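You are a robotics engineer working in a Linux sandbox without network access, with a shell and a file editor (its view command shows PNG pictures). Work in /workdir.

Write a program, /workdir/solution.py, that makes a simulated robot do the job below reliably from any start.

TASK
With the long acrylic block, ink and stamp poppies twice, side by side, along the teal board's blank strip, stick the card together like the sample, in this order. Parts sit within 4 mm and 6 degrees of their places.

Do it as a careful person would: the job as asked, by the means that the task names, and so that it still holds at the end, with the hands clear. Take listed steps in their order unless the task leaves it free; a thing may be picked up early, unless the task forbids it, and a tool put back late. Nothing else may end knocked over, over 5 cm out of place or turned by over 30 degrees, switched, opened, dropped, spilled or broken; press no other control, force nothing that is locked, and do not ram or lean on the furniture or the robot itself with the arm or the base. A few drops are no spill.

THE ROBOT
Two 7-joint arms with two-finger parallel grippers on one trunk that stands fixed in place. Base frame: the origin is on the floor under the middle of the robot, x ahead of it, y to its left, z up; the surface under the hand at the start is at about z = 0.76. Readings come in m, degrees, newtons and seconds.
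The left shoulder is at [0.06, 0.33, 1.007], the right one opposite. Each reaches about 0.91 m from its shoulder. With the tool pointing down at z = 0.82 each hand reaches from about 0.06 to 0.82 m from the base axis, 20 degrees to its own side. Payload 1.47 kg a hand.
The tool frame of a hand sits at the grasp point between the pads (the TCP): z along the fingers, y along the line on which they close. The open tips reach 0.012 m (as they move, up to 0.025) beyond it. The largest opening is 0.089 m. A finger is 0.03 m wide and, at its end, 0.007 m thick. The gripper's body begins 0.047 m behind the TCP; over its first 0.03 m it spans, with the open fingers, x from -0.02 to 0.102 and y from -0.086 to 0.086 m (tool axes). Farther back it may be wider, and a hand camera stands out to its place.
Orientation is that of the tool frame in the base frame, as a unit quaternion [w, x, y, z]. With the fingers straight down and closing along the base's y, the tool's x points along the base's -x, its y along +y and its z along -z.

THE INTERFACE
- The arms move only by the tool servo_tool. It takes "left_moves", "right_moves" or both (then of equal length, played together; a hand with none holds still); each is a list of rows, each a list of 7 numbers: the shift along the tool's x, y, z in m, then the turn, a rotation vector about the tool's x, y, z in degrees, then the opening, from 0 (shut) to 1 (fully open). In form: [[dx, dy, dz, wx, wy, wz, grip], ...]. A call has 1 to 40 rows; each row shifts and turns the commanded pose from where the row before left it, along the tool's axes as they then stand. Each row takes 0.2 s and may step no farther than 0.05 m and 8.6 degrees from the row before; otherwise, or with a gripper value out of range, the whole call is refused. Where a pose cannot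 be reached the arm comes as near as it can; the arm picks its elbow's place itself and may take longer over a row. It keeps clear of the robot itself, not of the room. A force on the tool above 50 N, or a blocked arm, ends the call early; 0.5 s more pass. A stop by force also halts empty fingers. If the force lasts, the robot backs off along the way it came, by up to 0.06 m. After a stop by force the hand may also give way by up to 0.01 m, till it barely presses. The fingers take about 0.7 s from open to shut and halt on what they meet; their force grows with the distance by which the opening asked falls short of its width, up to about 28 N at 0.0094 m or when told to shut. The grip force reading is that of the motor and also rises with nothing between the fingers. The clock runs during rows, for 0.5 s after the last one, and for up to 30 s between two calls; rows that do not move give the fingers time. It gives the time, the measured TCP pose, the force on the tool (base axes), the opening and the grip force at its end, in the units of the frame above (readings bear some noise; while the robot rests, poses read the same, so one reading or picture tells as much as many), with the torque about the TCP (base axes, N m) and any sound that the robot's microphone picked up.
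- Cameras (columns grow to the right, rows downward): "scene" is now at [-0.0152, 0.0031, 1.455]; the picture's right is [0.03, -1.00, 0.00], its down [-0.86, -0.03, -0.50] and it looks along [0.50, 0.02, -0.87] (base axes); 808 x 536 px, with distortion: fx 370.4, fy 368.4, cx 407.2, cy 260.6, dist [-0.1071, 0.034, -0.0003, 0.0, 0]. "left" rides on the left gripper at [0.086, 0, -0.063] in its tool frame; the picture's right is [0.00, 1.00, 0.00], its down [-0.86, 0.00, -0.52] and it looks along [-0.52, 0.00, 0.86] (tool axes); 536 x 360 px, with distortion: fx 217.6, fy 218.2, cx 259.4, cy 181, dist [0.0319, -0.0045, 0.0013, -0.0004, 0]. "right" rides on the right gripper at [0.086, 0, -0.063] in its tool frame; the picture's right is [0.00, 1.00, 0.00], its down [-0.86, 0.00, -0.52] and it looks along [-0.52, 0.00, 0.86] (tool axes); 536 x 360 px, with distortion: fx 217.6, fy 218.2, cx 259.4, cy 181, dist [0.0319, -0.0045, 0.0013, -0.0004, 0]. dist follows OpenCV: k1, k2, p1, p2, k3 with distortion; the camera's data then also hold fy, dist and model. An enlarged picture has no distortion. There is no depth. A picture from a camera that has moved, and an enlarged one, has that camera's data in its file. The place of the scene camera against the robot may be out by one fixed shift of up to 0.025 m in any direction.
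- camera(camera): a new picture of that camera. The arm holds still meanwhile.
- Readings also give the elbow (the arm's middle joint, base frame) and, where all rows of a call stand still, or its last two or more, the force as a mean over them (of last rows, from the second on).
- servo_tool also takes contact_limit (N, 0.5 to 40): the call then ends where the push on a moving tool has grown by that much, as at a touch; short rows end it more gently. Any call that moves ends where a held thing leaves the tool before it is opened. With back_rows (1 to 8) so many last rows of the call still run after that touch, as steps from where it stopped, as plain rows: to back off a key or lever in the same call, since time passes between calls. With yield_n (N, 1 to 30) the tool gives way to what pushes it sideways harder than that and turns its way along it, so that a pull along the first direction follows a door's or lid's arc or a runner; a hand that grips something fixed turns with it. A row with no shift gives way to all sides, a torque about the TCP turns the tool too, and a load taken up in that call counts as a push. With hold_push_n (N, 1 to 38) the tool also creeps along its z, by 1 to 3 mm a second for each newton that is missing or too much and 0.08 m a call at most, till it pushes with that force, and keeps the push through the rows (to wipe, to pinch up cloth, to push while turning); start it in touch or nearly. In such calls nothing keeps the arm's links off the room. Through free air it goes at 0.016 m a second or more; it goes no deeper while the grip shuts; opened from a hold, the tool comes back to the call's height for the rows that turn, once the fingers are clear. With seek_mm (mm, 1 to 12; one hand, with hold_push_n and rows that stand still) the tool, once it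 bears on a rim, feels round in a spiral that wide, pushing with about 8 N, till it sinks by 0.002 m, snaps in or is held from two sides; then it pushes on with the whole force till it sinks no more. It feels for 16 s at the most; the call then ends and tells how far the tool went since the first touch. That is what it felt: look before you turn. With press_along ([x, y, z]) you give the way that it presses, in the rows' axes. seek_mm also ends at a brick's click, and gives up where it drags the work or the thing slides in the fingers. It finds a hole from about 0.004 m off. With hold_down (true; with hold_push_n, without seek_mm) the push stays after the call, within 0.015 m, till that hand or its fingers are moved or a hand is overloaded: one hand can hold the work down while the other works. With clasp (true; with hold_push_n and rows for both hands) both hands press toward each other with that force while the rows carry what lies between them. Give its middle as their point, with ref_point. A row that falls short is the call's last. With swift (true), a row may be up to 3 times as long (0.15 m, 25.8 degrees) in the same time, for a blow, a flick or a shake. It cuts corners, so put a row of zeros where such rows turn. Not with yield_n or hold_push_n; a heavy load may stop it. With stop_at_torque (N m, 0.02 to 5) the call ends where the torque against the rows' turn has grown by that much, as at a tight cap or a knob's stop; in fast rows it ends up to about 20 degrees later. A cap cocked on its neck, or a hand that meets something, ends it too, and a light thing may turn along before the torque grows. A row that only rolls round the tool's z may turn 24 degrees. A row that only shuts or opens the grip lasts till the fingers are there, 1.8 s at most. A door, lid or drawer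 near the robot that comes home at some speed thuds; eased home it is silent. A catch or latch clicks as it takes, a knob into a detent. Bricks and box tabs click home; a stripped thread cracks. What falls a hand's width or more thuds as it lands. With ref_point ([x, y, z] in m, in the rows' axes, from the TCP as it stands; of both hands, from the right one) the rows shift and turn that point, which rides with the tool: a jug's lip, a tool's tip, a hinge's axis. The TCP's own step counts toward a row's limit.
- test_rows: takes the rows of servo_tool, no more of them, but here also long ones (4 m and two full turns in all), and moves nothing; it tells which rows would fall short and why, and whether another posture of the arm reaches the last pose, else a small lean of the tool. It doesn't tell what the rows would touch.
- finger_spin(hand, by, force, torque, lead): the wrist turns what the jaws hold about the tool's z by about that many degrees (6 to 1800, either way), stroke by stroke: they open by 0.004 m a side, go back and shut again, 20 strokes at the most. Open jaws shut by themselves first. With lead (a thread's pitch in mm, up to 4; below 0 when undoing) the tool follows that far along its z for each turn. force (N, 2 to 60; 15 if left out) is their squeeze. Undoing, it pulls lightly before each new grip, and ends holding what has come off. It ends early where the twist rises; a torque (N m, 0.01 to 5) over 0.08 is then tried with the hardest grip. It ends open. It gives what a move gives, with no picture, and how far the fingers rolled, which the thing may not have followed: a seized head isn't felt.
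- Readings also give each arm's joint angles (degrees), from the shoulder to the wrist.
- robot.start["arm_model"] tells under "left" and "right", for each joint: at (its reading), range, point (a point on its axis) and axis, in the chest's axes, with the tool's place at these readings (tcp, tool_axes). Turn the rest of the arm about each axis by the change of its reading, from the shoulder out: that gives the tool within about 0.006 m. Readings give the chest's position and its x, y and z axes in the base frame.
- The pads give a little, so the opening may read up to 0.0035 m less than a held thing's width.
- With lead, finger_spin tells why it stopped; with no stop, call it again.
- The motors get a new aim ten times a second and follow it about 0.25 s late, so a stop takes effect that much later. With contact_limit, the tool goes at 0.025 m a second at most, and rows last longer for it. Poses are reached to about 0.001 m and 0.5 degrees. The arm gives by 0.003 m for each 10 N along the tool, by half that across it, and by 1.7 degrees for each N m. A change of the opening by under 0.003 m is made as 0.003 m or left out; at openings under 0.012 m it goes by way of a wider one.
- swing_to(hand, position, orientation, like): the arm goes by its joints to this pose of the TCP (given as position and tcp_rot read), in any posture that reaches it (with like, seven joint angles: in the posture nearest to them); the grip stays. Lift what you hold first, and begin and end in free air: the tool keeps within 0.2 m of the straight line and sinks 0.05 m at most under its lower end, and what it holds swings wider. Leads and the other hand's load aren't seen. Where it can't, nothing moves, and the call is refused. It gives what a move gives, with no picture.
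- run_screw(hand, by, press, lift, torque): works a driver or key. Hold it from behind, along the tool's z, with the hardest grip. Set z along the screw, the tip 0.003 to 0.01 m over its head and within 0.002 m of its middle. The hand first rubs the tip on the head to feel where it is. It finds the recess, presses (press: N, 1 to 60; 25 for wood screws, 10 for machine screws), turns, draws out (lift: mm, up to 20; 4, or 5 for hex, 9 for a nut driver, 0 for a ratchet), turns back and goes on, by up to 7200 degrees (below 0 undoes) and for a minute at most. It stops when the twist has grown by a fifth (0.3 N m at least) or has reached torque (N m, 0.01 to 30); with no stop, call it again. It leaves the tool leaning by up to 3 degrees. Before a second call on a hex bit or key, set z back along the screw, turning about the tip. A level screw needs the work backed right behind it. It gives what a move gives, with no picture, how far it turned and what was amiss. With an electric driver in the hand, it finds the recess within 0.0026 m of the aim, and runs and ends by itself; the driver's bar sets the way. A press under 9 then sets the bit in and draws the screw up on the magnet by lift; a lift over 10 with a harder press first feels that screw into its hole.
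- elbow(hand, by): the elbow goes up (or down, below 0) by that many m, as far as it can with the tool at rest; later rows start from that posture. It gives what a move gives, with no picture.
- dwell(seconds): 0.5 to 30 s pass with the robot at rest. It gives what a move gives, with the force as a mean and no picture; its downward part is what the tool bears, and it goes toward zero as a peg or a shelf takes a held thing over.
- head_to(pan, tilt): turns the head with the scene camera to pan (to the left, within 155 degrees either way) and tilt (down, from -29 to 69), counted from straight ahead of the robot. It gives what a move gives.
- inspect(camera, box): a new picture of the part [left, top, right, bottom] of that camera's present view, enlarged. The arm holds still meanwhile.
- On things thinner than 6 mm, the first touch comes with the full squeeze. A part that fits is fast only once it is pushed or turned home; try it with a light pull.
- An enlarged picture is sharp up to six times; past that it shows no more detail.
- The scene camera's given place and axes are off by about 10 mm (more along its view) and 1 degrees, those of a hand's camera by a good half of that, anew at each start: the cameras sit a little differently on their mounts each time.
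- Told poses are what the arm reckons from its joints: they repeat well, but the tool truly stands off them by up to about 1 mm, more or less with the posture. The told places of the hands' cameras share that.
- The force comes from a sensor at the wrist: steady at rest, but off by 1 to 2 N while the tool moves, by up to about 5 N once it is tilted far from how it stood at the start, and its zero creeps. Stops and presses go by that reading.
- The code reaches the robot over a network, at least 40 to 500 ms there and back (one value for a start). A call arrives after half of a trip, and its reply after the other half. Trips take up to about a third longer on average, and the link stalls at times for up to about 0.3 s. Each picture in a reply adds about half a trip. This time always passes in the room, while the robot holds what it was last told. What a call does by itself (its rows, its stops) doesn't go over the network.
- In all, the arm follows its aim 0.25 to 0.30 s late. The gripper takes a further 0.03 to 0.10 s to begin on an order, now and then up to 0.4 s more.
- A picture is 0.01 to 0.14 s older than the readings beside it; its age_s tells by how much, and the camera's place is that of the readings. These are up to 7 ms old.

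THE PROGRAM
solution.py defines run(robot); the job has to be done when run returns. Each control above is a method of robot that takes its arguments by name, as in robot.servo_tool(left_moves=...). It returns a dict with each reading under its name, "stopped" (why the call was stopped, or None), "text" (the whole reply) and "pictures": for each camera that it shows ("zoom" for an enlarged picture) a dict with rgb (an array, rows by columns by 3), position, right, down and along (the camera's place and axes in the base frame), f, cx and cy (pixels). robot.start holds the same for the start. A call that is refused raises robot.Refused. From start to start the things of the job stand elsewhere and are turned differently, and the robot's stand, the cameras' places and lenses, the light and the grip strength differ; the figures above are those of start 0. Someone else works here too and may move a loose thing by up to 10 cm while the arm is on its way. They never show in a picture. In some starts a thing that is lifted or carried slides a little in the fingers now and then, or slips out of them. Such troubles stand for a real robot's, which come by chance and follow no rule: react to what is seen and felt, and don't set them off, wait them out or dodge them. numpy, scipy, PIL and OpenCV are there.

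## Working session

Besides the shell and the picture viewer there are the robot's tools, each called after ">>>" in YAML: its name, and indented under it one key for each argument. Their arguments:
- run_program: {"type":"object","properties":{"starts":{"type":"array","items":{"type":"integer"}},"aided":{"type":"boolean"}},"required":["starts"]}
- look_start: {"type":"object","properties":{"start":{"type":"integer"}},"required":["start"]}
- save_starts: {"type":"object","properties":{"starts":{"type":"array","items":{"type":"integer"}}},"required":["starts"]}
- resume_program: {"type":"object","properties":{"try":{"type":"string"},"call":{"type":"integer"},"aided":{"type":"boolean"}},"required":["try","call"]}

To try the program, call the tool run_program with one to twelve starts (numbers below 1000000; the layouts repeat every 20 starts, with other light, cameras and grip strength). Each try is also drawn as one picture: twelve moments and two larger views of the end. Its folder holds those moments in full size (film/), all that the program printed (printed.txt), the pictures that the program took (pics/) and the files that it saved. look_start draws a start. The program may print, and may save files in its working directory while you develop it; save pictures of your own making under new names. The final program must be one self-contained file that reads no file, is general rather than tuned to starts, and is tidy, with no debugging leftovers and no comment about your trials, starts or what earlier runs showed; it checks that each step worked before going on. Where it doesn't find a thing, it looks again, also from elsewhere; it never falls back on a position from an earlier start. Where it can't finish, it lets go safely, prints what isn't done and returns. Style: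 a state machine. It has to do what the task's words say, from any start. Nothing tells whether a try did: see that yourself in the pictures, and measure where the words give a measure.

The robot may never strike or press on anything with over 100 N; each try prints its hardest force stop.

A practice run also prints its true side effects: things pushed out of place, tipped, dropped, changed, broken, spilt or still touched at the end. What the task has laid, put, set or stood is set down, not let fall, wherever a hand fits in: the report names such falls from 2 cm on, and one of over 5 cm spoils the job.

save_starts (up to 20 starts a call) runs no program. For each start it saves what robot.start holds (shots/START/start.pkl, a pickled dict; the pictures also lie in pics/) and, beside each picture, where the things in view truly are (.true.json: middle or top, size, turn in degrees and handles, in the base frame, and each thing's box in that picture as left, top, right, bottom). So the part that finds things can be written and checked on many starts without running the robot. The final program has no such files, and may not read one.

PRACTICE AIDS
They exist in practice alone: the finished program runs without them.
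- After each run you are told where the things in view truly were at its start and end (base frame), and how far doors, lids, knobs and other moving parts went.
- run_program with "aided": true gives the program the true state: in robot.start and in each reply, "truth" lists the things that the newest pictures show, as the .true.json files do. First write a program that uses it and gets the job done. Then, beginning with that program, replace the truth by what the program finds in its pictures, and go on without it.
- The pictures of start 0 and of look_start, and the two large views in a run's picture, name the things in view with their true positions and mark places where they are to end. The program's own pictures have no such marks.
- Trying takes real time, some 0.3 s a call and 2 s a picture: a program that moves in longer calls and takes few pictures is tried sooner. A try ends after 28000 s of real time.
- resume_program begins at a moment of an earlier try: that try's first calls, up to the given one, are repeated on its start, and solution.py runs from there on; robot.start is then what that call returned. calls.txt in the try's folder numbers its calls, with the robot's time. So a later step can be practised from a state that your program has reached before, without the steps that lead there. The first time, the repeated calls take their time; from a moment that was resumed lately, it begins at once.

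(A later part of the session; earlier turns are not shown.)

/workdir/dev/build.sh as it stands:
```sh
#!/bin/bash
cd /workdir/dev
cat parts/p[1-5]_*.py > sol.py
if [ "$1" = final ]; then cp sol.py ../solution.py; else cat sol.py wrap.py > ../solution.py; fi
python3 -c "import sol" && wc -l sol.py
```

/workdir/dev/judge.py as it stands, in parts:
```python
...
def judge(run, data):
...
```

```bash
cd /workdir/dev; ./build.sh final; cp ../solution.py cand_v105.py; cp -r parts parts_v105; awk 'length>120{print FILENAME": "FNR}' ../solution.py; grep -n -i -E "truth|open\(|pickle|debug|trial|start [0-9]|earlier run" ../solution.py; python3 -m pyflakes ../solution.py 2>/dev/null | head; cat judge.py; cat /tmp/j74.py | head -8
```

```text
1538 sol.py
import sys
sys.path.insert(0,'/workdir/dev')
from ds import *
GO=[(13.5,0),(-20.5,0),(47.5,0),(-40,32),(-40,-21),(-40,-52),(-40,-21),(-40,-52)]
def judge(run, data):
    tiles=[]
    for s,(card_xy,truth) in data.items():
        d=f'/workdir/runs/{run}_start{s}'
        fix,lev,card0=cal(d,card_xy)
        n=len(files(d))-3
        v=View(load(d,n),fix)
        near=Pose(np.array(truth[0][:2])-(0.0135,0),truth[0][2]+90)
        off=np.array(card_xy)-card0.xy           # hand's reckoning against the truth
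        near=Pose(near.xy-off,0.5*near.yaw)
        for (x,y,yaw),o in zip(truth,[STRIP_OUTLINE,BORDER_OUTLINE,BORDER_OUTLINE,BANNER_OUTLINE,POPPY_OUTLINE,POPPY_OUTLINE]):
            v.hide(prism(Pose(np.array((x,y))-off,yaw+90).at(o),CARD_Z,CARD_Z+PAPER))
        c=None
        for da in (0,1,-1,2,-2):
            c=c or fit_card(v,near*spot(da,0))
        if c is None: print(s,'no fit'); continue
        end=Pose(c.xy+off,c.yaw-card0.yaw)
        out=[]
        for (x,y,yaw),g in zip(truth,GO):
            e=end.local((x,y))*1000-g; out.append((np.hypot(*e),yaw+90-end.yaw))
        print(s,'card moved',np.round((end.xy-card_xy)*1000,1),round(end.yaw,1),'| mm',' '.join(f'{a:.1f}' for a,b in out),'| deg',' '.join(f'{b:.0f}' for a,b in out))
        # the strip with its prints, from a higher view
        best=None
        for i in range(n,n-60,-1):
            p=load(d,i)
            if 'left' not in p['name']: continue
            w=View(p,fix); a,b=np.meshgrid(np.linspace(62,-62,248),np.linspace(78,-78,312),indexing='ij')
            px=w.project(lift(c.at(np.stack([a,b],-1)*MM),CARD_Z+PAPER)).astype(np.float32)
            img=cv2.remap(p['rgb'],px,None,cv2.INTER_LINEAR); dark=(img.max(-1)<45).mean()
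            if best is None or (i>n-6 and dark<best[0]): best=(dark,img)
        img=best[1].copy(); cv2.putText(img,str(s),(4,16),0,0.6,(255,255,0),2); tiles.append(img)
    while len(tiles)%4: tiles.append(np.zeros_like(tiles[0]))
    cv2.imwrite('/tmp/a.png',np.vstack([np.hstack(tiles[i:i+4]) for i in range(0,len(tiles),4)])[...,::-1])
import sys; sys.path.insert(0,'/workdir/dev')
from judge import *
judge('074',{
50:((.345,-.04),[(.357,-.04,-90),(.321,-.04,-90),(.391,-.04,-90),(.303,-.009,-90),(.302,-.061,-91),(.302,-.092,-89),(.303,-.061,-91),(.302,-.092,-91)]),
51:((.295,.16),[(.305,.16,-90),(.269,.159,-90),(.34,.159,-90),(.25,.192,-90),(.251,.14,-89),(.25,.108,-91),(.251,.139,-89),(.249,.107,-84)]),
52:((.295,.06),[(.308,.06,-91),(.273,.06,-92),(.344,.06,-92),(.254,.092,-90),(.254,.039,-90),(.253,.008,-91),(.254,.038,-90),(.253,.008,-90)]),
53:((.345,-.04),[(.359,-.039,-91),(.324,-.04,-92),(.395,-.04,-91),(.306,-.008,-90),(.305,-.061,-90),(.303,-.093,-91),(.305,-.061,-89),(.303,-.092,-90)]),
54:((.345,.11),[(.355,.11,-89),(.319,.108,-90),(.39,.11,-89),(.3,.141,-90),(.3,.088,-90),(.3,.058,-90),(.3,.088,-90),(.3,.056,-90)]),
```

>>> run_program:
  starts: [120,121,122,123,124,125,126,127,128,129]

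```text
start 120: the program ran to its end; ended at 850 s after 612 calls; force stops 0; side effects: none; picture: runs/105_start120/film.png
truly, at the start (base frame, m): long acrylic block middle [0.509, -0.301, 0.772], turned 161.0 degrees; blank strip middle [0.287, -0.112, 0.78], turned -90.0 degrees; red dotted border middle [0.365, -0.112, 0.78], turned -90.0 degrees; red dotted border middle [0.407, -0.112, 0.78], turned -90.0 degrees; green banner middle [0.403, 0.22, 0.78], turned -90.0 degrees; red paper poppy middle [0.343, 0.258, 0.78], turned -90.0 degrees; orange paper poppy middle [0.343, 0.186, 0.78], turned -90.0 degrees; black poppy centre middle [0.279, 0.258, 0.781], turned -90.0 degrees; black poppy centre middle [0.279, 0.186, 0.781], turned -90.0 degrees; sample card easel middle [0.404, 0.06, 0.831], turned -90.0 degrees; black ink pad middle [0.371, -0.318, 0.769], turned 0.0 degrees; poppy field cling stamp middle [0.509, -0.301, 0.762], turned -19.0 degrees; dragonfly cling stamp middle [0.646, 0.248, 0.767], turned -79.0 degrees; grid paper middle [0.636, 0.098, 0.763], its own corners [[0.497, 0.314, 0.763], [0.496, -0.118, 0.763], [0.775, -0.119, 0.763], [0.776, 0.313, 0.763]], 100% lying open; folded white card base middle [0.654, 0.122, 0.764], its own corners [[0.603, 0.192, 0.765], [0.603, 0.052, 0.765], [0.603, 0.052, 0.764], [0.603, 0.192, 0.764]], 52% lying open; teal layout board middle [0.335, 0.06, 0.769], turned -90.0 degrees
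truly, at the end (base frame, m): long acrylic block middle [0.509, -0.301, 0.772], turned 160.0 degrees; blank strip middle [0.305, 0.06, 0.774], turned -90.0 degrees; red dotted border middle [0.27, 0.06, 0.774], turned -90.0 degrees; red dotted border middle [0.34, 0.06, 0.774], turned -89.0 degrees; green banner middle [0.251, 0.091, 0.774], turned -89.0 degrees; red paper poppy middle [0.25, 0.038, 0.774], turned -89.0 degrees; orange paper poppy middle [0.252, 0.007, 0.774], turned -91.0 degrees; black poppy centre middle [0.25, 0.037, 0.777], turned -90.0 degrees; black poppy centre middle [0.25, 0.007, 0.777], turned -89.0 degrees; stamp cleaner spray trigger middle [0.498, -0.62, 0.94], turned to -0.0 degrees (shut 0.0, open 20.0); stamp cleaner spray middle [0.525, -0.635, 0.872], turned -30.0 degrees; black ink pad middle [0.371, -0.316, 0.769], turned 0.0 degrees; stamp scrub pad middle [0.545, -0.5, 0.767], turned -93.0 degrees; plate of the stamping platform middle [0.576, 0.62, 0.775], turned to -0.2 degrees (shut 0.0, open 108.0); butterfly cling stamp middle [0.58, 0.62, 0.77], turned 90.0 degrees; poppy field cling stamp middle [0.509, -0.301, 0.762], turned -20.0 degrees
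truly, parts that move: plate of the stamping platform turns from 0 (shut) to 108 (open) degrees: -0.2 at the start, -0.2 to -0.2 on the way, -0.2 at the end; stamp cleaner spray trigger turns from 0 (shut) to 20 (open) degrees: -0 at the start, -0 to -0 on the way, -0 at the end; poppy stamp case lid turns from 0 (shut) to 184 (open) degrees: -0 at the start, -0 to -0 on the way, -0 at the end
The card is stamped and stuck together.

start 121: the program ran to its end; ended at 690 s after 535 calls; force stops 0; side effects: none; picture: runs/105_start121/film.png
truly, at the start (base frame, m): long acrylic block middle [0.522, -0.349, 0.772], turned -148.0 degrees; blank strip middle [0.287, -0.162, 0.78], turned -90.0 degrees; red dotted border middle [0.365, -0.162, 0.78], turned -90.0 degrees; red dotted border middle [0.407, -0.162, 0.78], turned -90.0 degrees; green banner middle [0.403, 0.17, 0.78], turned -90.0 degrees; red paper poppy middle [0.343, 0.208, 0.78], turned -90.0 degrees; orange paper poppy middle [0.343, 0.136, 0.78], turned -90.0 degrees; black poppy centre middle [0.279, 0.208, 0.781], turned -90.0 degrees; black poppy centre middle [0.279, 0.136, 0.781], turned -90.0 degrees; black ink pad middle [0.349, -0.322, 0.769], turned -10.0 degrees; poppy field cling stamp middle [0.521, -0.349, 0.762], turned 32.0 degrees; sample card easel middle [0.404, 0.01, 0.831], turned -90.0 degrees; cream card base middle [0.295, 0.01, 0.772], turned -90.0 degrees; teal layout board middle [0.335, 0.01, 0.769], turned -90.0 degrees; stamp scrub pad middle [0.545, -0.55, 0.767], turned -93.0 degrees; black ink pad lid middle [0.722, -0.368, 0.766], turned -92.0 degrees
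truly, at the end (base frame, m): long acrylic block middle [0.521, -0.349, 0.772], turned -148.0 degrees; blank strip middle [0.307, 0.01, 0.774], turned -90.0 degrees; red dotted border middle [0.27, 0.009, 0.774], turned -90.0 degrees; red dotted border middle [0.343, 0.008, 0.774], turned -91.0 degrees; green banner middle [0.254, 0.042, 0.774], turned -89.0 degrees; red paper poppy middle [0.252, -0.011, 0.774], turned -92.0 degrees; orange paper poppy middle [0.252, -0.043, 0.774], turned -90.0 degrees; black poppy centre middle [0.253, -0.012, 0.777], turned -91.0 degrees; black poppy centre middle [0.253, -0.043, 0.777], turned -91.0 degrees; stamp cleaner spray trigger middle [0.498, -0.67, 0.94], turned to -0.0 degrees (shut 0.0, open 20.0); stamp cleaner spray middle [0.525, -0.685, 0.872], turned -30.0 degrees; black ink pad middle [0.35, -0.323, 0.769], turned -10.0 degrees; stamp scrub pad middle [0.545, -0.55, 0.767], turned -93.0 degrees; plate of the stamping platform middle [0.576, 0.57, 0.775], turned to -0.2 degrees (shut 0.0, open 108.0); poppy field cling stamp middle [0.521, -0.349, 0.762], turned 32.0 degrees; butterfly cling stamp middle [0.58, 0.57, 0.77], turned 90.0 degrees
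truly, parts that move: plate of the stamping platform turns from 0 (shut) to 108 (open) degrees: -0.2 at the start, -0.2 to -0.2 on the way, -0.2 at the end; stamp cleaner spray trigger turns from 0 (shut) to 20 (open) degrees: -0 at the start, -0 to -0 on the way, -0 at the end; poppy stamp case lid turns from 0 (shut) to 184 (open) degrees: -0 at the start, -0 to -0 on the way, -0 at the end
The card is stamped and stuck together.

start 122: the program ran to its end; ended at 757 s after 589 calls; force stops 0; side effects: none; picture: runs/105_start122/film.png
truly, at the start (base frame, m): long acrylic block middle [0.487, -0.389, 0.772], turned -11.0 degrees; blank strip middle [0.287, -0.212, 0.78], turned -90.0 degrees; red dotted border middle [0.365, -0.212, 0.78], turned -90.0 degrees; red dotted border middle [0.407, -0.212, 0.78], turned -90.0 degrees; green banner middle [0.403, 0.12, 0.78], turned -90.0 degrees; red paper poppy middle [0.343, 0.158, 0.78], turned -90.0 degrees; orange paper poppy middle [0.343, 0.086, 0.78], turned -90.0 degrees; black poppy centre middle [0.279, 0.158, 0.781], turned -90.0 degrees; black poppy centre middle [0.279, 0.086, 0.781], turned -90.0 degrees; poppy field cling stamp middle [0.488, -0.389, 0.762], turned 169.0 degrees; sample card easel middle [0.404, -0.04, 0.831], turned -90.0 degrees; black ink pad middle [0.324, -0.401, 0.769], turned -6.0 degrees; teal layout board middle [0.335, -0.04, 0.769], turned -90.0 degrees; cream card base middle [0.295, -0.04, 0.772], turned -90.0 degrees; stamp cleaner spray trigger middle [0.498, -0.72, 0.94], turned to -0.0 degrees (shut 0.0, open 20.0); stamp scrub pad middle [0.545, -0.6, 0.767], turned -93.0 degrees
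truly, at the end (base frame, m): long acrylic block middle [0.487, -0.388, 0.772], turned -11.0 degrees; blank strip middle [0.306, -0.04, 0.774], turned -89.0 degrees; red dotted border middle [0.269, -0.04, 0.774], turned -89.0 degrees; red dotted border middle [0.342, -0.04, 0.774], turned -89.0 degrees; green banner middle [0.252, -0.008, 0.774], turned -90.0 degrees; red paper poppy middle [0.251, -0.061, 0.774], turned -92.0 degrees; orange paper poppy middle [0.251, -0.092, 0.774], turned -92.0 degrees; black poppy centre middle [0.252, -0.062, 0.777], turned -90.0 degrees; black poppy centre middle [0.251, -0.093, 0.777], turned -90.0 degrees; stamp cleaner spray trigger middle [0.498, -0.72, 0.94], turned to -0.0 degrees (shut 0.0, open 20.0); black ink pad middle [0.321, -0.4, 0.769], turned -6.0 degrees; poppy field cling stamp middle [0.487, -0.389, 0.762], turned 169.0 degrees; plate of the stamping platform middle [0.576, 0.52, 0.775], turned to -0.2 degrees (shut 0.0, open 108.0); stamp cleaner spray middle [0.525, -0.735, 0.872], turned -30.0 degrees; stamp scrub pad middle [0.545, -0.6, 0.767], turned -93.0 degrees; butterfly cling stamp middle [0.58, 0.52, 0.77], turned 90.0 degrees
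truly, parts that move: stamp cleaner spray trigger turns from 0 (shut) to 20 (open) degrees: -0 at the start, -0 to -0 on the way, -0 at the end; plate of the stamping platform turns from 0 (shut) to 108 (open) degrees: -0.2 at the start, -0.2 to -0.2 on the way, -0.2 at the end; poppy stamp case lid turns from 0 (shut) to 184 (open) degrees: -0 at the start, -0 to -0 on the way, -0 at the end
The card is stamped and stuck together.

start 123: the program ran to its end; ended at 753 s after 615 calls; force stops 0; side effects: none; picture: runs/105_start123/film.png
truly, at the start (base frame, m): long acrylic block middle [0.694, -0.15, 0.772], turned -21.0 degrees; blank strip middle [0.437, -0.012, 0.78], turned -90.0 degrees; red dotted border middle [0.515, -0.012, 0.78], turned -90.0 degrees; red dotted border middle [0.557, -0.012, 0.78], turned -90.0 degrees; green banner middle [0.553, 0.32, 0.78], turned -90.0 degrees; red paper poppy middle [0.493, 0.358, 0.78], turned -90.0 degrees; orange paper poppy middle [0.493, 0.286, 0.78], turned -90.0 degrees; black poppy centre middle [0.429, 0.358, 0.781], turned -90.0 degrees; black poppy centre middle [0.429, 0.286, 0.781], turned -90.0 degrees; sample card easel middle [0.554, 0.16, 0.831], turned -90.0 degrees; black ink pad middle [0.511, -0.225, 0.769], turned -3.0 degrees; teal layout board middle [0.485, 0.16, 0.769], turned -90.0 degrees; cream card base middle [0.445, 0.16, 0.772], turned -90.0 degrees; poppy field cling stamp middle [0.694, -0.15, 0.762], turned 159.0 degrees; wheat ear cling stamp middle [0.784, 0.41, 0.767], turned 11.0 degrees
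truly, at the end (base frame, m): long acrylic block middle [0.694, -0.151, 0.772], turned -21.0 degrees; blank strip middle [0.456, 0.16, 0.774], turned -91.0 degrees; red dotted border middle [0.42, 0.161, 0.774], turned -92.0 degrees; red dotted border middle [0.492, 0.16, 0.774], turned -92.0 degrees; green banner middle [0.405, 0.191, 0.774], turned -90.0 degrees; red paper poppy middle [0.401, 0.139, 0.774], turned -92.0 degrees; orange paper poppy middle [0.4, 0.107, 0.774], turned -93.0 degrees; black poppy centre middle [0.402, 0.139, 0.777], turned -90.0 degrees; black poppy centre middle [0.4, 0.107, 0.777], turned -90.0 degrees; stamp cleaner spray trigger middle [0.648, -0.52, 0.94], turned to -0.0 degrees (shut 0.0, open 20.0); stamp cleaner spray middle [0.675, -0.535, 0.872], turned -30.0 degrees; black ink pad middle [0.508, -0.225, 0.769], turned -3.0 degrees
truly, parts that move: stamp cleaner spray trigger turns from 0 (shut) to 20 (open) degrees: -0 at the start, -0 to -0 on the way, -0 at the end; poppy stamp case lid turns from 0 (shut) to 184 (open) degrees: -0 at the start, -0 to -0 on the way, -0 at the end
The card is stamped and stuck together.

start 124: the program ran to its end; ended at 769 s after 559 calls; force stops 0; side effects: none; picture: runs/105_start124/film.png
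truly, at the start (base frame, m): long acrylic block middle [0.49, -0.26, 0.772], turned 104.0 degrees; blank strip middle [0.287, -0.062, 0.78], turned -90.0 degrees; red dotted border middle [0.365, -0.062, 0.78], turned -90.0 degrees; red dotted border middle [0.407, -0.062, 0.78], turned -90.0 degrees; green banner middle [0.403, 0.27, 0.78], turned -90.0 degrees; red paper poppy middle [0.343, 0.308, 0.78], turned -90.0 degrees; orange paper poppy middle [0.343, 0.236, 0.78], turned -90.0 degrees; black poppy centre middle [0.279, 0.308, 0.781], turned -90.0 degrees; black poppy centre middle [0.279, 0.236, 0.781], turned -90.0 degrees; sample card easel middle [0.404, 0.11, 0.831], turned -90.0 degrees; black ink pad middle [0.369, -0.273, 0.769], turned 4.0 degrees; teal layout board middle [0.335, 0.11, 0.769], turned -90.0 degrees; cream card base middle [0.295, 0.11, 0.772], turned -90.0 degrees; poppy field cling stamp middle [0.491, -0.259, 0.762], turned -76.0 degrees; poppy stamp case lid middle [0.699, 0.35, 0.777], turned to -0.0 degrees (shut 0.0, open 184.0); poppy stamp case middle [0.698, 0.353, 0.77], turned -79.0 degrees
truly, at the end (base frame, m): long acrylic block middle [0.491, -0.26, 0.772], turned 105.0 degrees; blank strip middle [0.311, 0.111, 0.774], turned -88.0 degrees; red dotted border middle [0.274, 0.11, 0.774], turned -89.0 degrees; red dotted border middle [0.346, 0.11, 0.774], turned -89.0 degrees; green banner middle [0.256, 0.143, 0.774], turned -90.0 degrees; red paper poppy middle [0.255, 0.088, 0.774], turned -91.0 degrees; orange paper poppy middle [0.256, 0.057, 0.774], turned -94.0 degrees; black poppy centre middle [0.257, 0.088, 0.777], turned -90.0 degrees; black poppy centre middle [0.257, 0.057, 0.777], turned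 -90.0 degrees; stamp cleaner spray trigger middle [0.498, -0.57, 0.94], turned to -0.0 degrees (shut 0.0, open 20.0); stamp cleaner spray middle [0.525, -0.585, 0.872], turned -30.0 degrees; stamp scrub pad middle [0.545, -0.45, 0.767], turned -93.0 degrees; black ink pad middle [0.367, -0.274, 0.769], turned 4.0 degrees; plate of the stamping platform middle [0.576, 0.67, 0.775], turned to -0.2 degrees (shut 0.0, open 108.0); butterfly cling stamp middle [0.58, 0.67, 0.77], turned 90.0 degrees; poppy field cling stamp middle [0.491, -0.26, 0.762], turned -75.0 degrees
truly, parts that move: poppy stamp case lid turns from 0 (shut) to 184 (open) degrees: -0 at the start, -0 to -0 on the way, -0 at the end; plate of the stamping platform turns from 0 (shut) to 108 (open) degrees: -0.2 at the start, -0.2 to -0.2 on the way, -0.2 at the end; stamp cleaner spray trigger turns from 0 (shut) to 20 (open) degrees: -0 at the start, -0 to -0 on the way, -0 at the end
The card is stamped and stuck together.

start 125: the program ran to its end; ended at 746 s after 568 calls; force stops 0; side effects: none; picture: runs/105_start125/film.png
truly, at the start (base frame, m): long acrylic block middle [0.677, -0.235, 0.772], turned 105.0 degrees; blank strip middle [0.437, -0.062, 0.78], turned -90.0 degrees; red dotted border middle [0.515, -0.062, 0.78], turned -90.0 degrees; red dotted border middle [0.557, -0.062, 0.78], turned -90.0 degrees; green banner middle [0.553, 0.27, 0.78], turned -90.0 degrees; red paper poppy middle [0.493, 0.308, 0.78], turned -90.0 degrees; orange paper poppy middle [0.493, 0.236, 0.78], turned -90.0 degrees; black poppy centre middle [0.429, 0.308, 0.781], turned -90.0 degrees; black poppy centre middle [0.429, 0.236, 0.781], turned -90.0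 degrees; black ink pad middle [0.525, -0.235, 0.769], turned -10.0 degrees; sample card easel middle [0.554, 0.11, 0.831], turned -90.0 degrees; cream card base middle [0.445, 0.11, 0.772], turned -90.0 degrees; teal layout board middle [0.485, 0.11, 0.769], turned -90.0 degrees; poppy field cling stamp middle [0.677, -0.235, 0.762], turned -75.0 degrees
truly, at the end (base frame, m): long acrylic block middle [0.678, -0.235, 0.772], turned 106.0 degrees; blank strip middle [0.46, 0.11, 0.774], turned -90.0 degrees; red dotted border middle [0.424, 0.111, 0.774], turned -89.0 degrees; red dotted border middle [0.495, 0.11, 0.774], turned -90.0 degrees; green banner middle [0.406, 0.142, 0.774], turned -89.0 degrees; red paper poppy middle [0.404, 0.089, 0.774], turned -89.0 degrees; orange paper poppy middle [0.405, 0.058, 0.774], turned -88.0 degrees; black poppy centre middle [0.405, 0.089, 0.777], turned -90.0 degrees; black poppy centre middle [0.404, 0.058, 0.777], turned -91.0 degrees; stamp cleaner spray trigger middle [0.648, -0.57, 0.94], turned to -0.0 degrees (shut 0.0, open 20.0); stamp cleaner spray middle [0.675, -0.585, 0.872], turned -30.0 degrees; black ink pad middle [0.529, -0.235, 0.769], turned -10.0 degrees
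truly, parts that move: stamp cleaner spray trigger turns from 0 (shut) to 20 (open) degrees: -0 at the start, -0 to -0 on the way, -0 at the end; poppy stamp case lid turns from 0 (shut) to 184 (open) degrees: -0 at the start, -0 to -0 on the way, -0 at the end
The card is stamped and stuck together.

start 126: the program ran to its end; ended at 647 s after 568 calls; force stops 0; side effects: none; picture: runs/105_start126/film.png
truly, at the start (base frame, m): long acrylic block middle [0.499, -0.415, 0.772], turned -10.0 degrees; blank strip middle [0.287, -0.162, 0.78], turned -90.0 degrees; red dotted border middle [0.365, -0.162, 0.78], turned -90.0 degrees; red dotted border middle [0.407, -0.162, 0.78], turned -90.0 degrees; green banner middle [0.403, 0.17, 0.78], turned -90.0 degrees; red paper poppy middle [0.343, 0.208, 0.78], turned -90.0 degrees; orange paper poppy middle [0.343, 0.136, 0.78], turned -90.0 degrees; black poppy centre middle [0.279, 0.208, 0.781], turned -90.0 degrees; black poppy centre middle [0.279, 0.136, 0.781], turned -90.0 degrees; sample card easel middle [0.404, 0.01, 0.831], turned -90.0 degrees; teal layout board middle [0.335, 0.01, 0.769], turned -90.0 degrees; cream card base middle [0.295, 0.01, 0.772], turned -90.0 degrees; dragonfly cling stamp middle [0.646, 0.198, 0.767], turned -79.0 degrees; grid paper middle [0.636, 0.048, 0.763], its own corners [[0.497, 0.264, 0.763], [0.496, -0.168, 0.763], [0.775, -0.169, 0.763], [0.776, 0.263, 0.763]], 100% lying open; folded white card base middle [0.654, 0.072, 0.764], its own corners [[0.603, 0.142, 0.765], [0.603, 0.002, 0.765], [0.603, 0.002, 0.764], [0.603, 0.142, 0.764]], 52% lying open; white card strip middle [0.652, 0.045, 0.765], its own corners [[0.625,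 0.116, 0.766], [0.622, -0.024, 0.765], [0.679, -0.025, 0.765], [0.682, 0.114, 0.766]], 100% lying open
truly, at the end (base frame, m): long acrylic block middle [0.499, -0.415, 0.772], turned -10.0 degrees; blank strip middle [0.308, 0.009, 0.774], turned -90.0 degrees; red dotted border middle [0.271, 0.01, 0.774], turned -90.0 degrees; red dotted border middle [0.342, 0.009, 0.774], turned -90.0 degrees; green banner middle [0.253, 0.043, 0.774], turned -90.0 degrees; red paper poppy middle [0.253, -0.012, 0.774], turned -89.0 degrees; orange paper poppy middle [0.253, -0.043, 0.774], turned -92.0 degrees; black poppy centre middle [0.253, -0.014, 0.777], turned -90.0 degrees; black poppy centre middle [0.253, -0.043, 0.777], turned -90.0 degrees; stamp cleaner spray trigger middle [0.498, -0.67, 0.94], turned to -0.0 degrees (shut 0.0, open 20.0); stamp cleaner spray middle [0.525, -0.685, 0.872], turned -30.0 degrees; black ink pad middle [0.342, -0.335, 0.769], turned -8.0 degrees; poppy field cling stamp middle [0.499, -0.415, 0.762], turned 170.0 degrees; stamp scrub pad middle [0.545, -0.55, 0.767], turned -93.0 degrees; plate of the stamping platform middle [0.576, 0.57, 0.775], turned to -0.2 degrees (shut 0.0, open 108.0); butterfly cling stamp middle [0.58, 0.57, 0.77], turned 90.0 degrees
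truly, parts that move: plate of the stamping platform turns from 0 (shut) to 108 (open) degrees: -0.2 at the start, -0.2 to -0.2 on the way, -0.2 at the end; stamp cleaner spray trigger turns from 0 (shut) to 20 (open) degrees: -0 at the start, -0 to -0 on the way, -0 at the end; poppy stamp case lid turns from 0 (shut) to 184 (open) degrees: -0 at the start, -0 to -0 on the way, -0 at the end
The card is stamped and stuck together.

start 127: the program ran to its end; ended at 670 s after 588 calls; force stops 0; side effects: none; picture: runs/105_start127/film.png
truly, at the start (base frame, m): long acrylic block middle [0.592, -0.325, 0.772], turned 92.0 degrees; blank strip middle [0.337, -0.112, 0.78], turned -90.0 degrees; red dotted border middle [0.415, -0.112, 0.78], turned -90.0 degrees; red dotted border middle [0.457, -0.112, 0.78], turned -90.0 degrees; green banner middle [0.453, 0.22, 0.78], turned -90.0 degrees; red paper poppy middle [0.393, 0.258, 0.78], turned -90.0 degrees; orange paper poppy middle [0.393, 0.186, 0.78], turned -90.0 degrees; black poppy centre middle [0.329, 0.258, 0.781], turned -90.0 degrees; black poppy centre middle [0.329, 0.186, 0.781], turned -90.0 degrees; dragonfly cling stamp middle [0.696, 0.248, 0.767], turned -79.0 degrees; black ink pad middle [0.408, -0.281, 0.769], turned -5.0 degrees; poppy stamp case lid middle [0.749, 0.3, 0.777], turned to -0.0 degrees (shut 0.0, open 184.0); poppy stamp case middle [0.748, 0.303, 0.77], turned -79.0 degrees; folded white card base middle [0.704, 0.122, 0.764], its own corners [[0.653, 0.192, 0.765], [0.653, 0.052, 0.765], [0.653, 0.052, 0.764], [0.653, 0.192, 0.764]], 52% lying open; sample card easel middle [0.454, 0.06, 0.831], turned -90.0 degrees; grid paper middle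 [0.686, 0.098, 0.763], its own corners [[0.547, 0.314, 0.763], [0.546, -0.118, 0.763], [0.825, -0.119, 0.763], [0.826, 0.313, 0.763]], 100% lying open
truly, at the end (base frame, m): long acrylic block middle [0.592, -0.326, 0.772], turned 92.0 degrees; blank strip middle [0.356, 0.061, 0.774], turned -89.0 degrees; red dotted border middle [0.32, 0.06, 0.774], turned -88.0 degrees; red dotted border middle [0.391, 0.06, 0.774], turned -88.0 degrees; green banner middle [0.302, 0.092, 0.774], turned -89.0 degrees; red paper poppy middle [0.302, 0.039, 0.774], turned -88.0 degrees; orange paper poppy middle [0.302, 0.008, 0.774], turned -90.0 degrees; black poppy centre middle [0.302, 0.037, 0.777], turned -90.0 degrees; black poppy centre middle [0.302, 0.008, 0.777], turned -91.0 degrees; stamp cleaner spray trigger middle [0.548, -0.62, 0.94], turned to -0.0 degrees (shut 0.0, open 20.0); stamp cleaner spray middle [0.575, -0.635, 0.872], turned -30.0 degrees; black ink pad middle [0.41, -0.281, 0.769], turned -4.0 degrees; stamp scrub pad middle [0.595, -0.5, 0.767], turned -93.0 degrees; plate of the stamping platform middle [0.626, 0.62, 0.775], turned to -0.2 degrees (shut 0.0, open 108.0); butterfly cling stamp middle [0.63, 0.62, 0.77], turned 90.0 degrees; poppy field cling stamp middle [0.592, -0.325, 0.762], turned -88.0 degrees
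truly, parts that move: poppy stamp case lid turns from 0 (shut) to 184 (open) degrees: -0 at the start, -0 to -0 on the way, -0 at the end; stamp cleaner spray trigger turns from 0 (shut) to 20 (open) degrees: -0 at the start, -0 to -0 on the way, -0 at the end; plate of the stamping platform turns from 0 (shut) to 108 (open) degrees: -0.2 at the start, -0.2 to -0.2 on the way, -0.2 at the end
The card is stamped and stuck together.

start 128: the program ran to its end; ended at 831 s after 626 calls; force stops 0; side effects: none; picture: runs/105_start128/film.png
truly, at the start (base frame, m): long acrylic block middle [0.544, -0.323, 0.772], turned 99.0 degrees; blank strip middle [0.337, -0.112, 0.78], turned -90.0 degrees; red dotted border middle [0.415, -0.112, 0.78], turned -90.0 degrees; red dotted border middle [0.457, -0.112, 0.78], turned -90.0 degrees; green banner middle [0.453, 0.22, 0.78], turned -90.0 degrees; red paper poppy middle [0.393, 0.258, 0.78], turned -90.0 degrees; orange paper poppy middle [0.393, 0.186, 0.78], turned -90.0 degrees; black poppy centre middle [0.329, 0.258, 0.781], turned -90.0 degrees; black poppy centre middle [0.329, 0.186, 0.781], turned -90.0 degrees; sample card easel middle [0.454, 0.06, 0.831], turned -90.0 degrees; black ink pad middle [0.378, -0.344, 0.769], turned 5.0 degrees; cream card base middle [0.345, 0.06, 0.772], turned -90.0 degrees; poppy field cling stamp middle [0.545, -0.323, 0.762], turned -81.0 degrees; teal layout board middle [0.385, 0.06, 0.769], turned -90.0 degrees; black ink pad lid middle [0.749, -0.29, 0.766], turned -77.0 degrees
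truly, at the end (base frame, m): long acrylic block middle [0.545, -0.324, 0.772], turned 99.0 degrees; blank strip middle [0.36, 0.06, 0.774], turned -90.0 degrees; red dotted border middle [0.324, 0.059, 0.774], turned -90.0 degrees; red dotted border middle [0.396, 0.059, 0.774], turned -90.0 degrees; green banner middle [0.307, 0.092, 0.774], turned -90.0 degrees; red paper poppy middle [0.305, 0.038, 0.774], turned -90.0 degrees; orange paper poppy middle [0.304, 0.007, 0.774], turned -91.0 degrees; black poppy centre middle [0.307, 0.036, 0.777], turned -89.0 degrees; black poppy centre middle [0.306, 0.006, 0.777], turned -92.0 degrees; stamp cleaner spray trigger middle [0.548, -0.62, 0.94], turned to -0.0 degrees (shut 0.0, open 20.0); black ink pad middle [0.377, -0.343, 0.769], turned 6.0 degrees; stamp cleaner spray middle [0.575, -0.635, 0.872], turned -30.0 degrees; stamp scrub pad middle [0.595, -0.5, 0.767], turned -93.0 degrees; poppy field cling stamp middle [0.545, -0.323, 0.762], turned -81.0 degrees; plate of the stamping platform middle [0.626, 0.62, 0.775], turned to -0.2 degrees (shut 0.0, open 108.0); butterfly cling stamp middle [0.63, 0.62, 0.77], turned 90.0 degrees
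truly, parts that move: plate of the stamping platform turns from 0 (shut) to 108 (open) degrees: -0.2 at the start, -0.2 to -0.2 on the way, -0.2 at the end; stamp cleaner spray trigger turns from 0 (shut) to 20 (open) degrees: -0 at the start, -0 to -0 on the way, -0 at the end; poppy stamp case lid turns from 0 (shut) to 184 (open) degrees: -0 at the start, -0 to -0 on the way, -0 at the end
The card is stamped and stuck together.

start 129: the program ran to its end; ended at 678 s after 585 calls; force stops 0; side effects: none; picture: runs/105_start129/film.png
truly, at the start (base frame, m): long acrylic block middle [0.483, -0.228, 0.772], turned 119.0 degrees; blank strip middle [0.287, -0.012, 0.78], turned -90.0 degrees; red dotted border middle [0.365, -0.012, 0.78], turned -90.0 degrees; red dotted border middle [0.407, -0.012, 0.78], turned -90.0 degrees; green banner middle [0.403, 0.32, 0.78], turned -90.0 degrees; red paper poppy middle [0.343, 0.358, 0.78], turned -90.0 degrees; orange paper poppy middle [0.343, 0.286, 0.78], turned -90.0 degrees; black poppy centre middle [0.279, 0.358, 0.781], turned -90.0 degrees; black poppy centre middle [0.279, 0.286, 0.781], turned -90.0 degrees; sample card easel middle [0.404, 0.16, 0.831], turned -90.0 degrees; teal layout board middle [0.335, 0.16, 0.769], turned -90.0 degrees; cream card base middle [0.295, 0.16, 0.772], turned -90.0 degrees; dragonfly cling stamp middle [0.646, 0.348, 0.767], turned -79.0 degrees; grid paper middle [0.636, 0.198, 0.763], its own corners [[0.497, 0.414, 0.763], [0.496, -0.018, 0.763], [0.775, -0.019, 0.763], [0.776, 0.413, 0.763]], 100% lying open; folded white card base middle [0.654, 0.222, 0.764], its own corners [[0.603, 0.292, 0.765], [0.603, 0.152, 0.765],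 [0.603, 0.152, 0.764], [0.603, 0.292, 0.764]], 52% lying open; white card strip middle [0.652, 0.195, 0.765], its own corners [[0.625, 0.266, 0.766], [0.622, 0.126, 0.765], [0.679, 0.125, 0.765], [0.683, 0.264, 0.766]], 100% lying open
truly, at the end (base frame, m): long acrylic block middle [0.484, -0.228, 0.772], turned 119.0 degrees; blank strip middle [0.305, 0.16, 0.774], turned -89.0 degrees; red dotted border middle [0.27, 0.159, 0.774], turned -88.0 degrees; red dotted border middle [0.342, 0.159, 0.774], turned -88.0 degrees; green banner middle [0.252, 0.192, 0.774], turned -91.0 degrees; red paper poppy middle [0.253, 0.139, 0.774], turned -92.0 degrees; orange paper poppy middle [0.253, 0.107, 0.774], turned -93.0 degrees; black poppy centre middle [0.252, 0.138, 0.777], turned -89.0 degrees; black poppy centre middle [0.253, 0.106, 0.777], turned -89.0 degrees; stamp cleaner spray trigger middle [0.498, -0.52, 0.94], turned to -0.0 degrees (shut 0.0, open 20.0); stamp cleaner spray middle [0.525, -0.535, 0.872], turned -30.0 degrees; stamp scrub pad middle [0.545, -0.4, 0.767], turned -93.0 degrees; black ink pad middle [0.354, -0.245, 0.769], turned 4.0 degrees; sample card easel middle [0.401, 0.16, 0.831], turned -90.0 degrees; plate of the stamping platform middle [0.576, 0.72, 0.775], turned to -0.2 degrees (shut 0.0, open 108.0); poppy field cling stamp middle [0.484, -0.228, 0.762], turned -61.0 degrees
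truly, parts that move: plate of the stamping platform turns from 0 (shut) to 108 (open) degrees: -0.2 at the start, -0.2 to -0.2 on the way, -0.2 at the end; stamp cleaner spray trigger turns from 0 (shut) to 20 (open) degrees: -0 at the start, -0 to -0 on the way, -0 at the end
The card is stamped and stuck together.
```

```bash
cd /workdir; cmp solution.py dev/cand_v105.py && echo "solution is v105"; cat > /tmp/j105.py <<'E'
import sys; sys.path.insert(0,'/workdir/dev')
from judge import *
judge('105',{
120:((.295,.06),[(.305,.06,-90),(.27,.06,-90),(.34,.06,-89),(.251,.091,-89),(.25,.038,-89),(.252,.007,-91),(.25,.037,-90),(.25,.007,-89)]),
121:((.295,.01),[(.307,.01,-90),(.27,.009,-90),(.343,.008,-91),(.254,.042,-89),(.252,-.011,-92),(.252,-.043,-90),(.253,-.012,-91),(.253,-.043,-91)]),
122:((.295,-.04),[(.306,-.04,-89),(.269,-.04,-89),(.342,-.04,-89),(.252,-.008,-90),(.251,-.061,-92),(.251,-.092,-92),(.252,-.062,-90),(.251,-.093,-90)]),
123:((.445,.16),[(.456,.16,-91),(.42,.161,-92),(.492,.16,-92),(.405,.191,-90),(.401,.139,-92),(.4,.107,-93),(.402,.139,-90),(.4,.107,-90)]),
124:((.295,.11),[(.311,.111,-88),(.274,.11,-89),(.346,.11,-89),(.256,.143,-90),(.255,.088,-91),(.256,.057,-94),(.257,.088,-90),(.257,.057,-90)]),
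125:((.445,.11),[(.46,.11,-90),(.424,.111,-89),(.495,.11,-90),(.406,.142,-89),(.404,.089,-89),(.405,.058,-88),(.405,.089,-90),(.404,.058,-91)]),
126:((.295,.01),[(.308,.009,-90),(.271,.01,-90),(.342,.009,-90),(.253,.043,-90),(.253,-.012,-89),(.253,-.043,-92),(.253,-.014,-90),(.253,-.043,-90)]),
127:((.345,.06),[(.356,.061,-89),(.32,.06,-88),(.391,.06,-88),(.302,.092,-89),(.302,.039,-88),(.302,.008,-90),(.302,.037,-90),(.302,.008,-91)]),
128:((.345,.06),[(.36,.06,-90),(.324,.059,-90),(.396,.059,-90),(.307,.092,-90),(.305,.038,-90),(.304,.007,-91),(.307,.036,-89),(.306,.006,-92)]),
129:((.295,.16),[(.305,.16,-89),(.27,.159,-88),(.342,.159,-88),(.252,.192,-91),(.253,.139,-92),(.253,.107,-93),(.252,.138,-89),(.253,.106,-89)]),
})
E
rm -f /tmp/a.png; python3 /tmp/j105.py; for s in $(seq 120 129); do echo "$s: $(cat runs/105_start$s/printed.txt | tr '\n' ' ')"; done
```

```text
solution is v105
120 card moved [-3.   0.5] 0.4 | mm 0.8 1.6 1.0 1.5 2.5 1.3 3.1 2.7 | deg -0 -0 1 1 1 -1 -0 1
121 card moved [-1.5 -0.5] 0.0 | mm 0.5 3.1 2.5 0.7 1.6 1.6 0.7 0.7 | deg -0 -0 -1 1 -2 -0 -1 -1
122 card moved [-2.2 -0.4] 0.2 | mm 0.5 3.3 1.7 0.9 1.9 2.0 1.0 2.0 | deg 1 1 1 -0 -2 -2 -0 -0
123 card moved [-1.3 -0.8] -0.2 | mm 1.4 3.6 1.2 1.3 2.7 3.5 1.7 3.5 | deg -1 -2 -2 0 -2 -3 0 0
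124 card moved [ 2.4 -0.6] -0.3 | mm 1.7 3.0 1.4 2.2 2.4 1.3 0.7 0.6 | deg 2 1 1 0 -1 -4 0 0
125 card moved [ 0.1 -0.2] -0.0 | mm 1.4 1.3 2.4 0.9 1.1 0.1 0.1 1.1 | deg 0 1 0 1 1 2 0 -1
126 card moved [-2.2 -0.6] 0.2 | mm 1.8 1.5 1.8 1.8 0.2 0.2 2.2 0.2 | deg -0 -0 -0 -0 1 -2 -0 -0
127 card moved [-3.3 -0.2] 0.4 | mm 1.3 1.3 1.8 0.7 0.5 0.5 1.5 0.5 | deg 1 2 2 1 2 -0 -0 -1
128 card moved [1.7 0.4] -0.4 | mm 0.4 2.7 2.0 0.7 2.3 2.9 3.7 2.7 | deg 0 0 0 0 0 -1 1 -2
129 card moved [-3.4 -1. ] 0.0 | mm 1.0 1.1 2.9 1.1 1.7 1.4 0.4 1.7 | deg 1 2 2 -1 -2 -3 1 1
120: The card is stamped and stuck together. 
121: The card is stamped and stuck together. 
122: The card is stamped and stuck together. 
123: The card is stamped and stuck together. 
124: The card is stamped and stuck together. 
125: The card is stamped and stuck together. 
126: The card is stamped and stuck together. 
127: The card is stamped and stuck together. 
128: The card is stamped and stuck together. 
129: The card is stamped and stuck together. 
```

View /tmp/a.png

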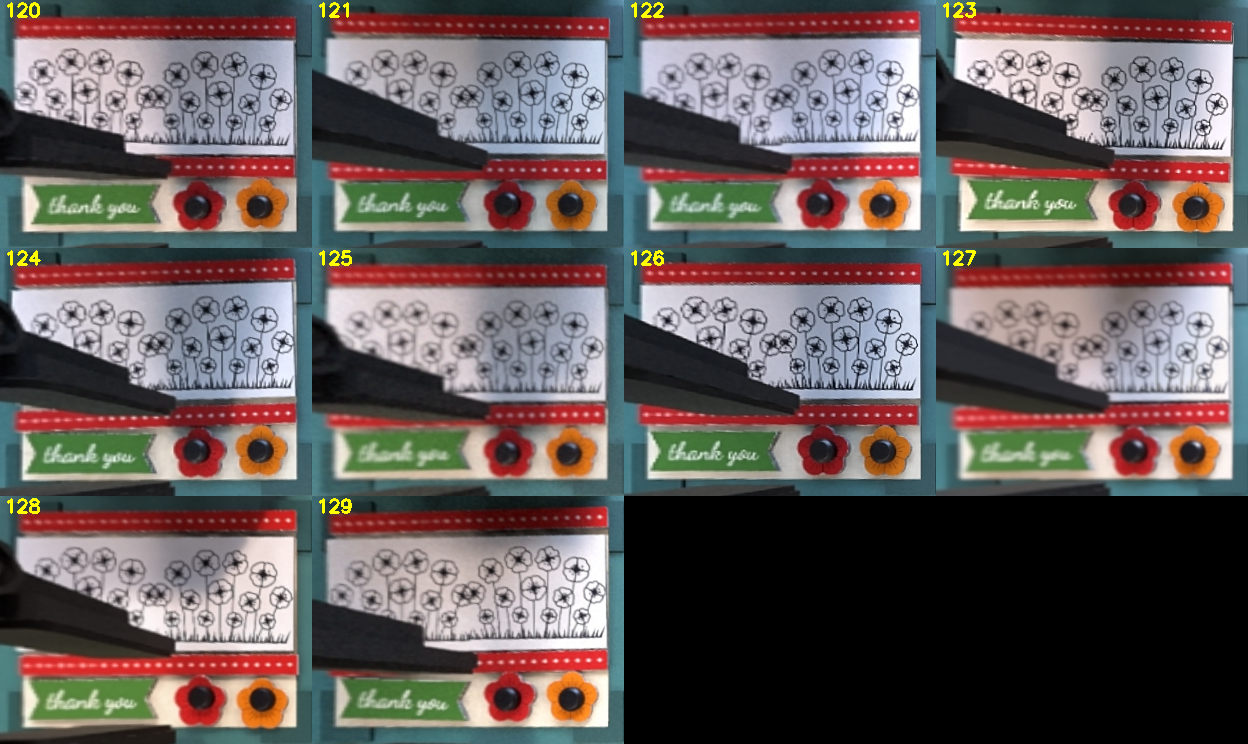

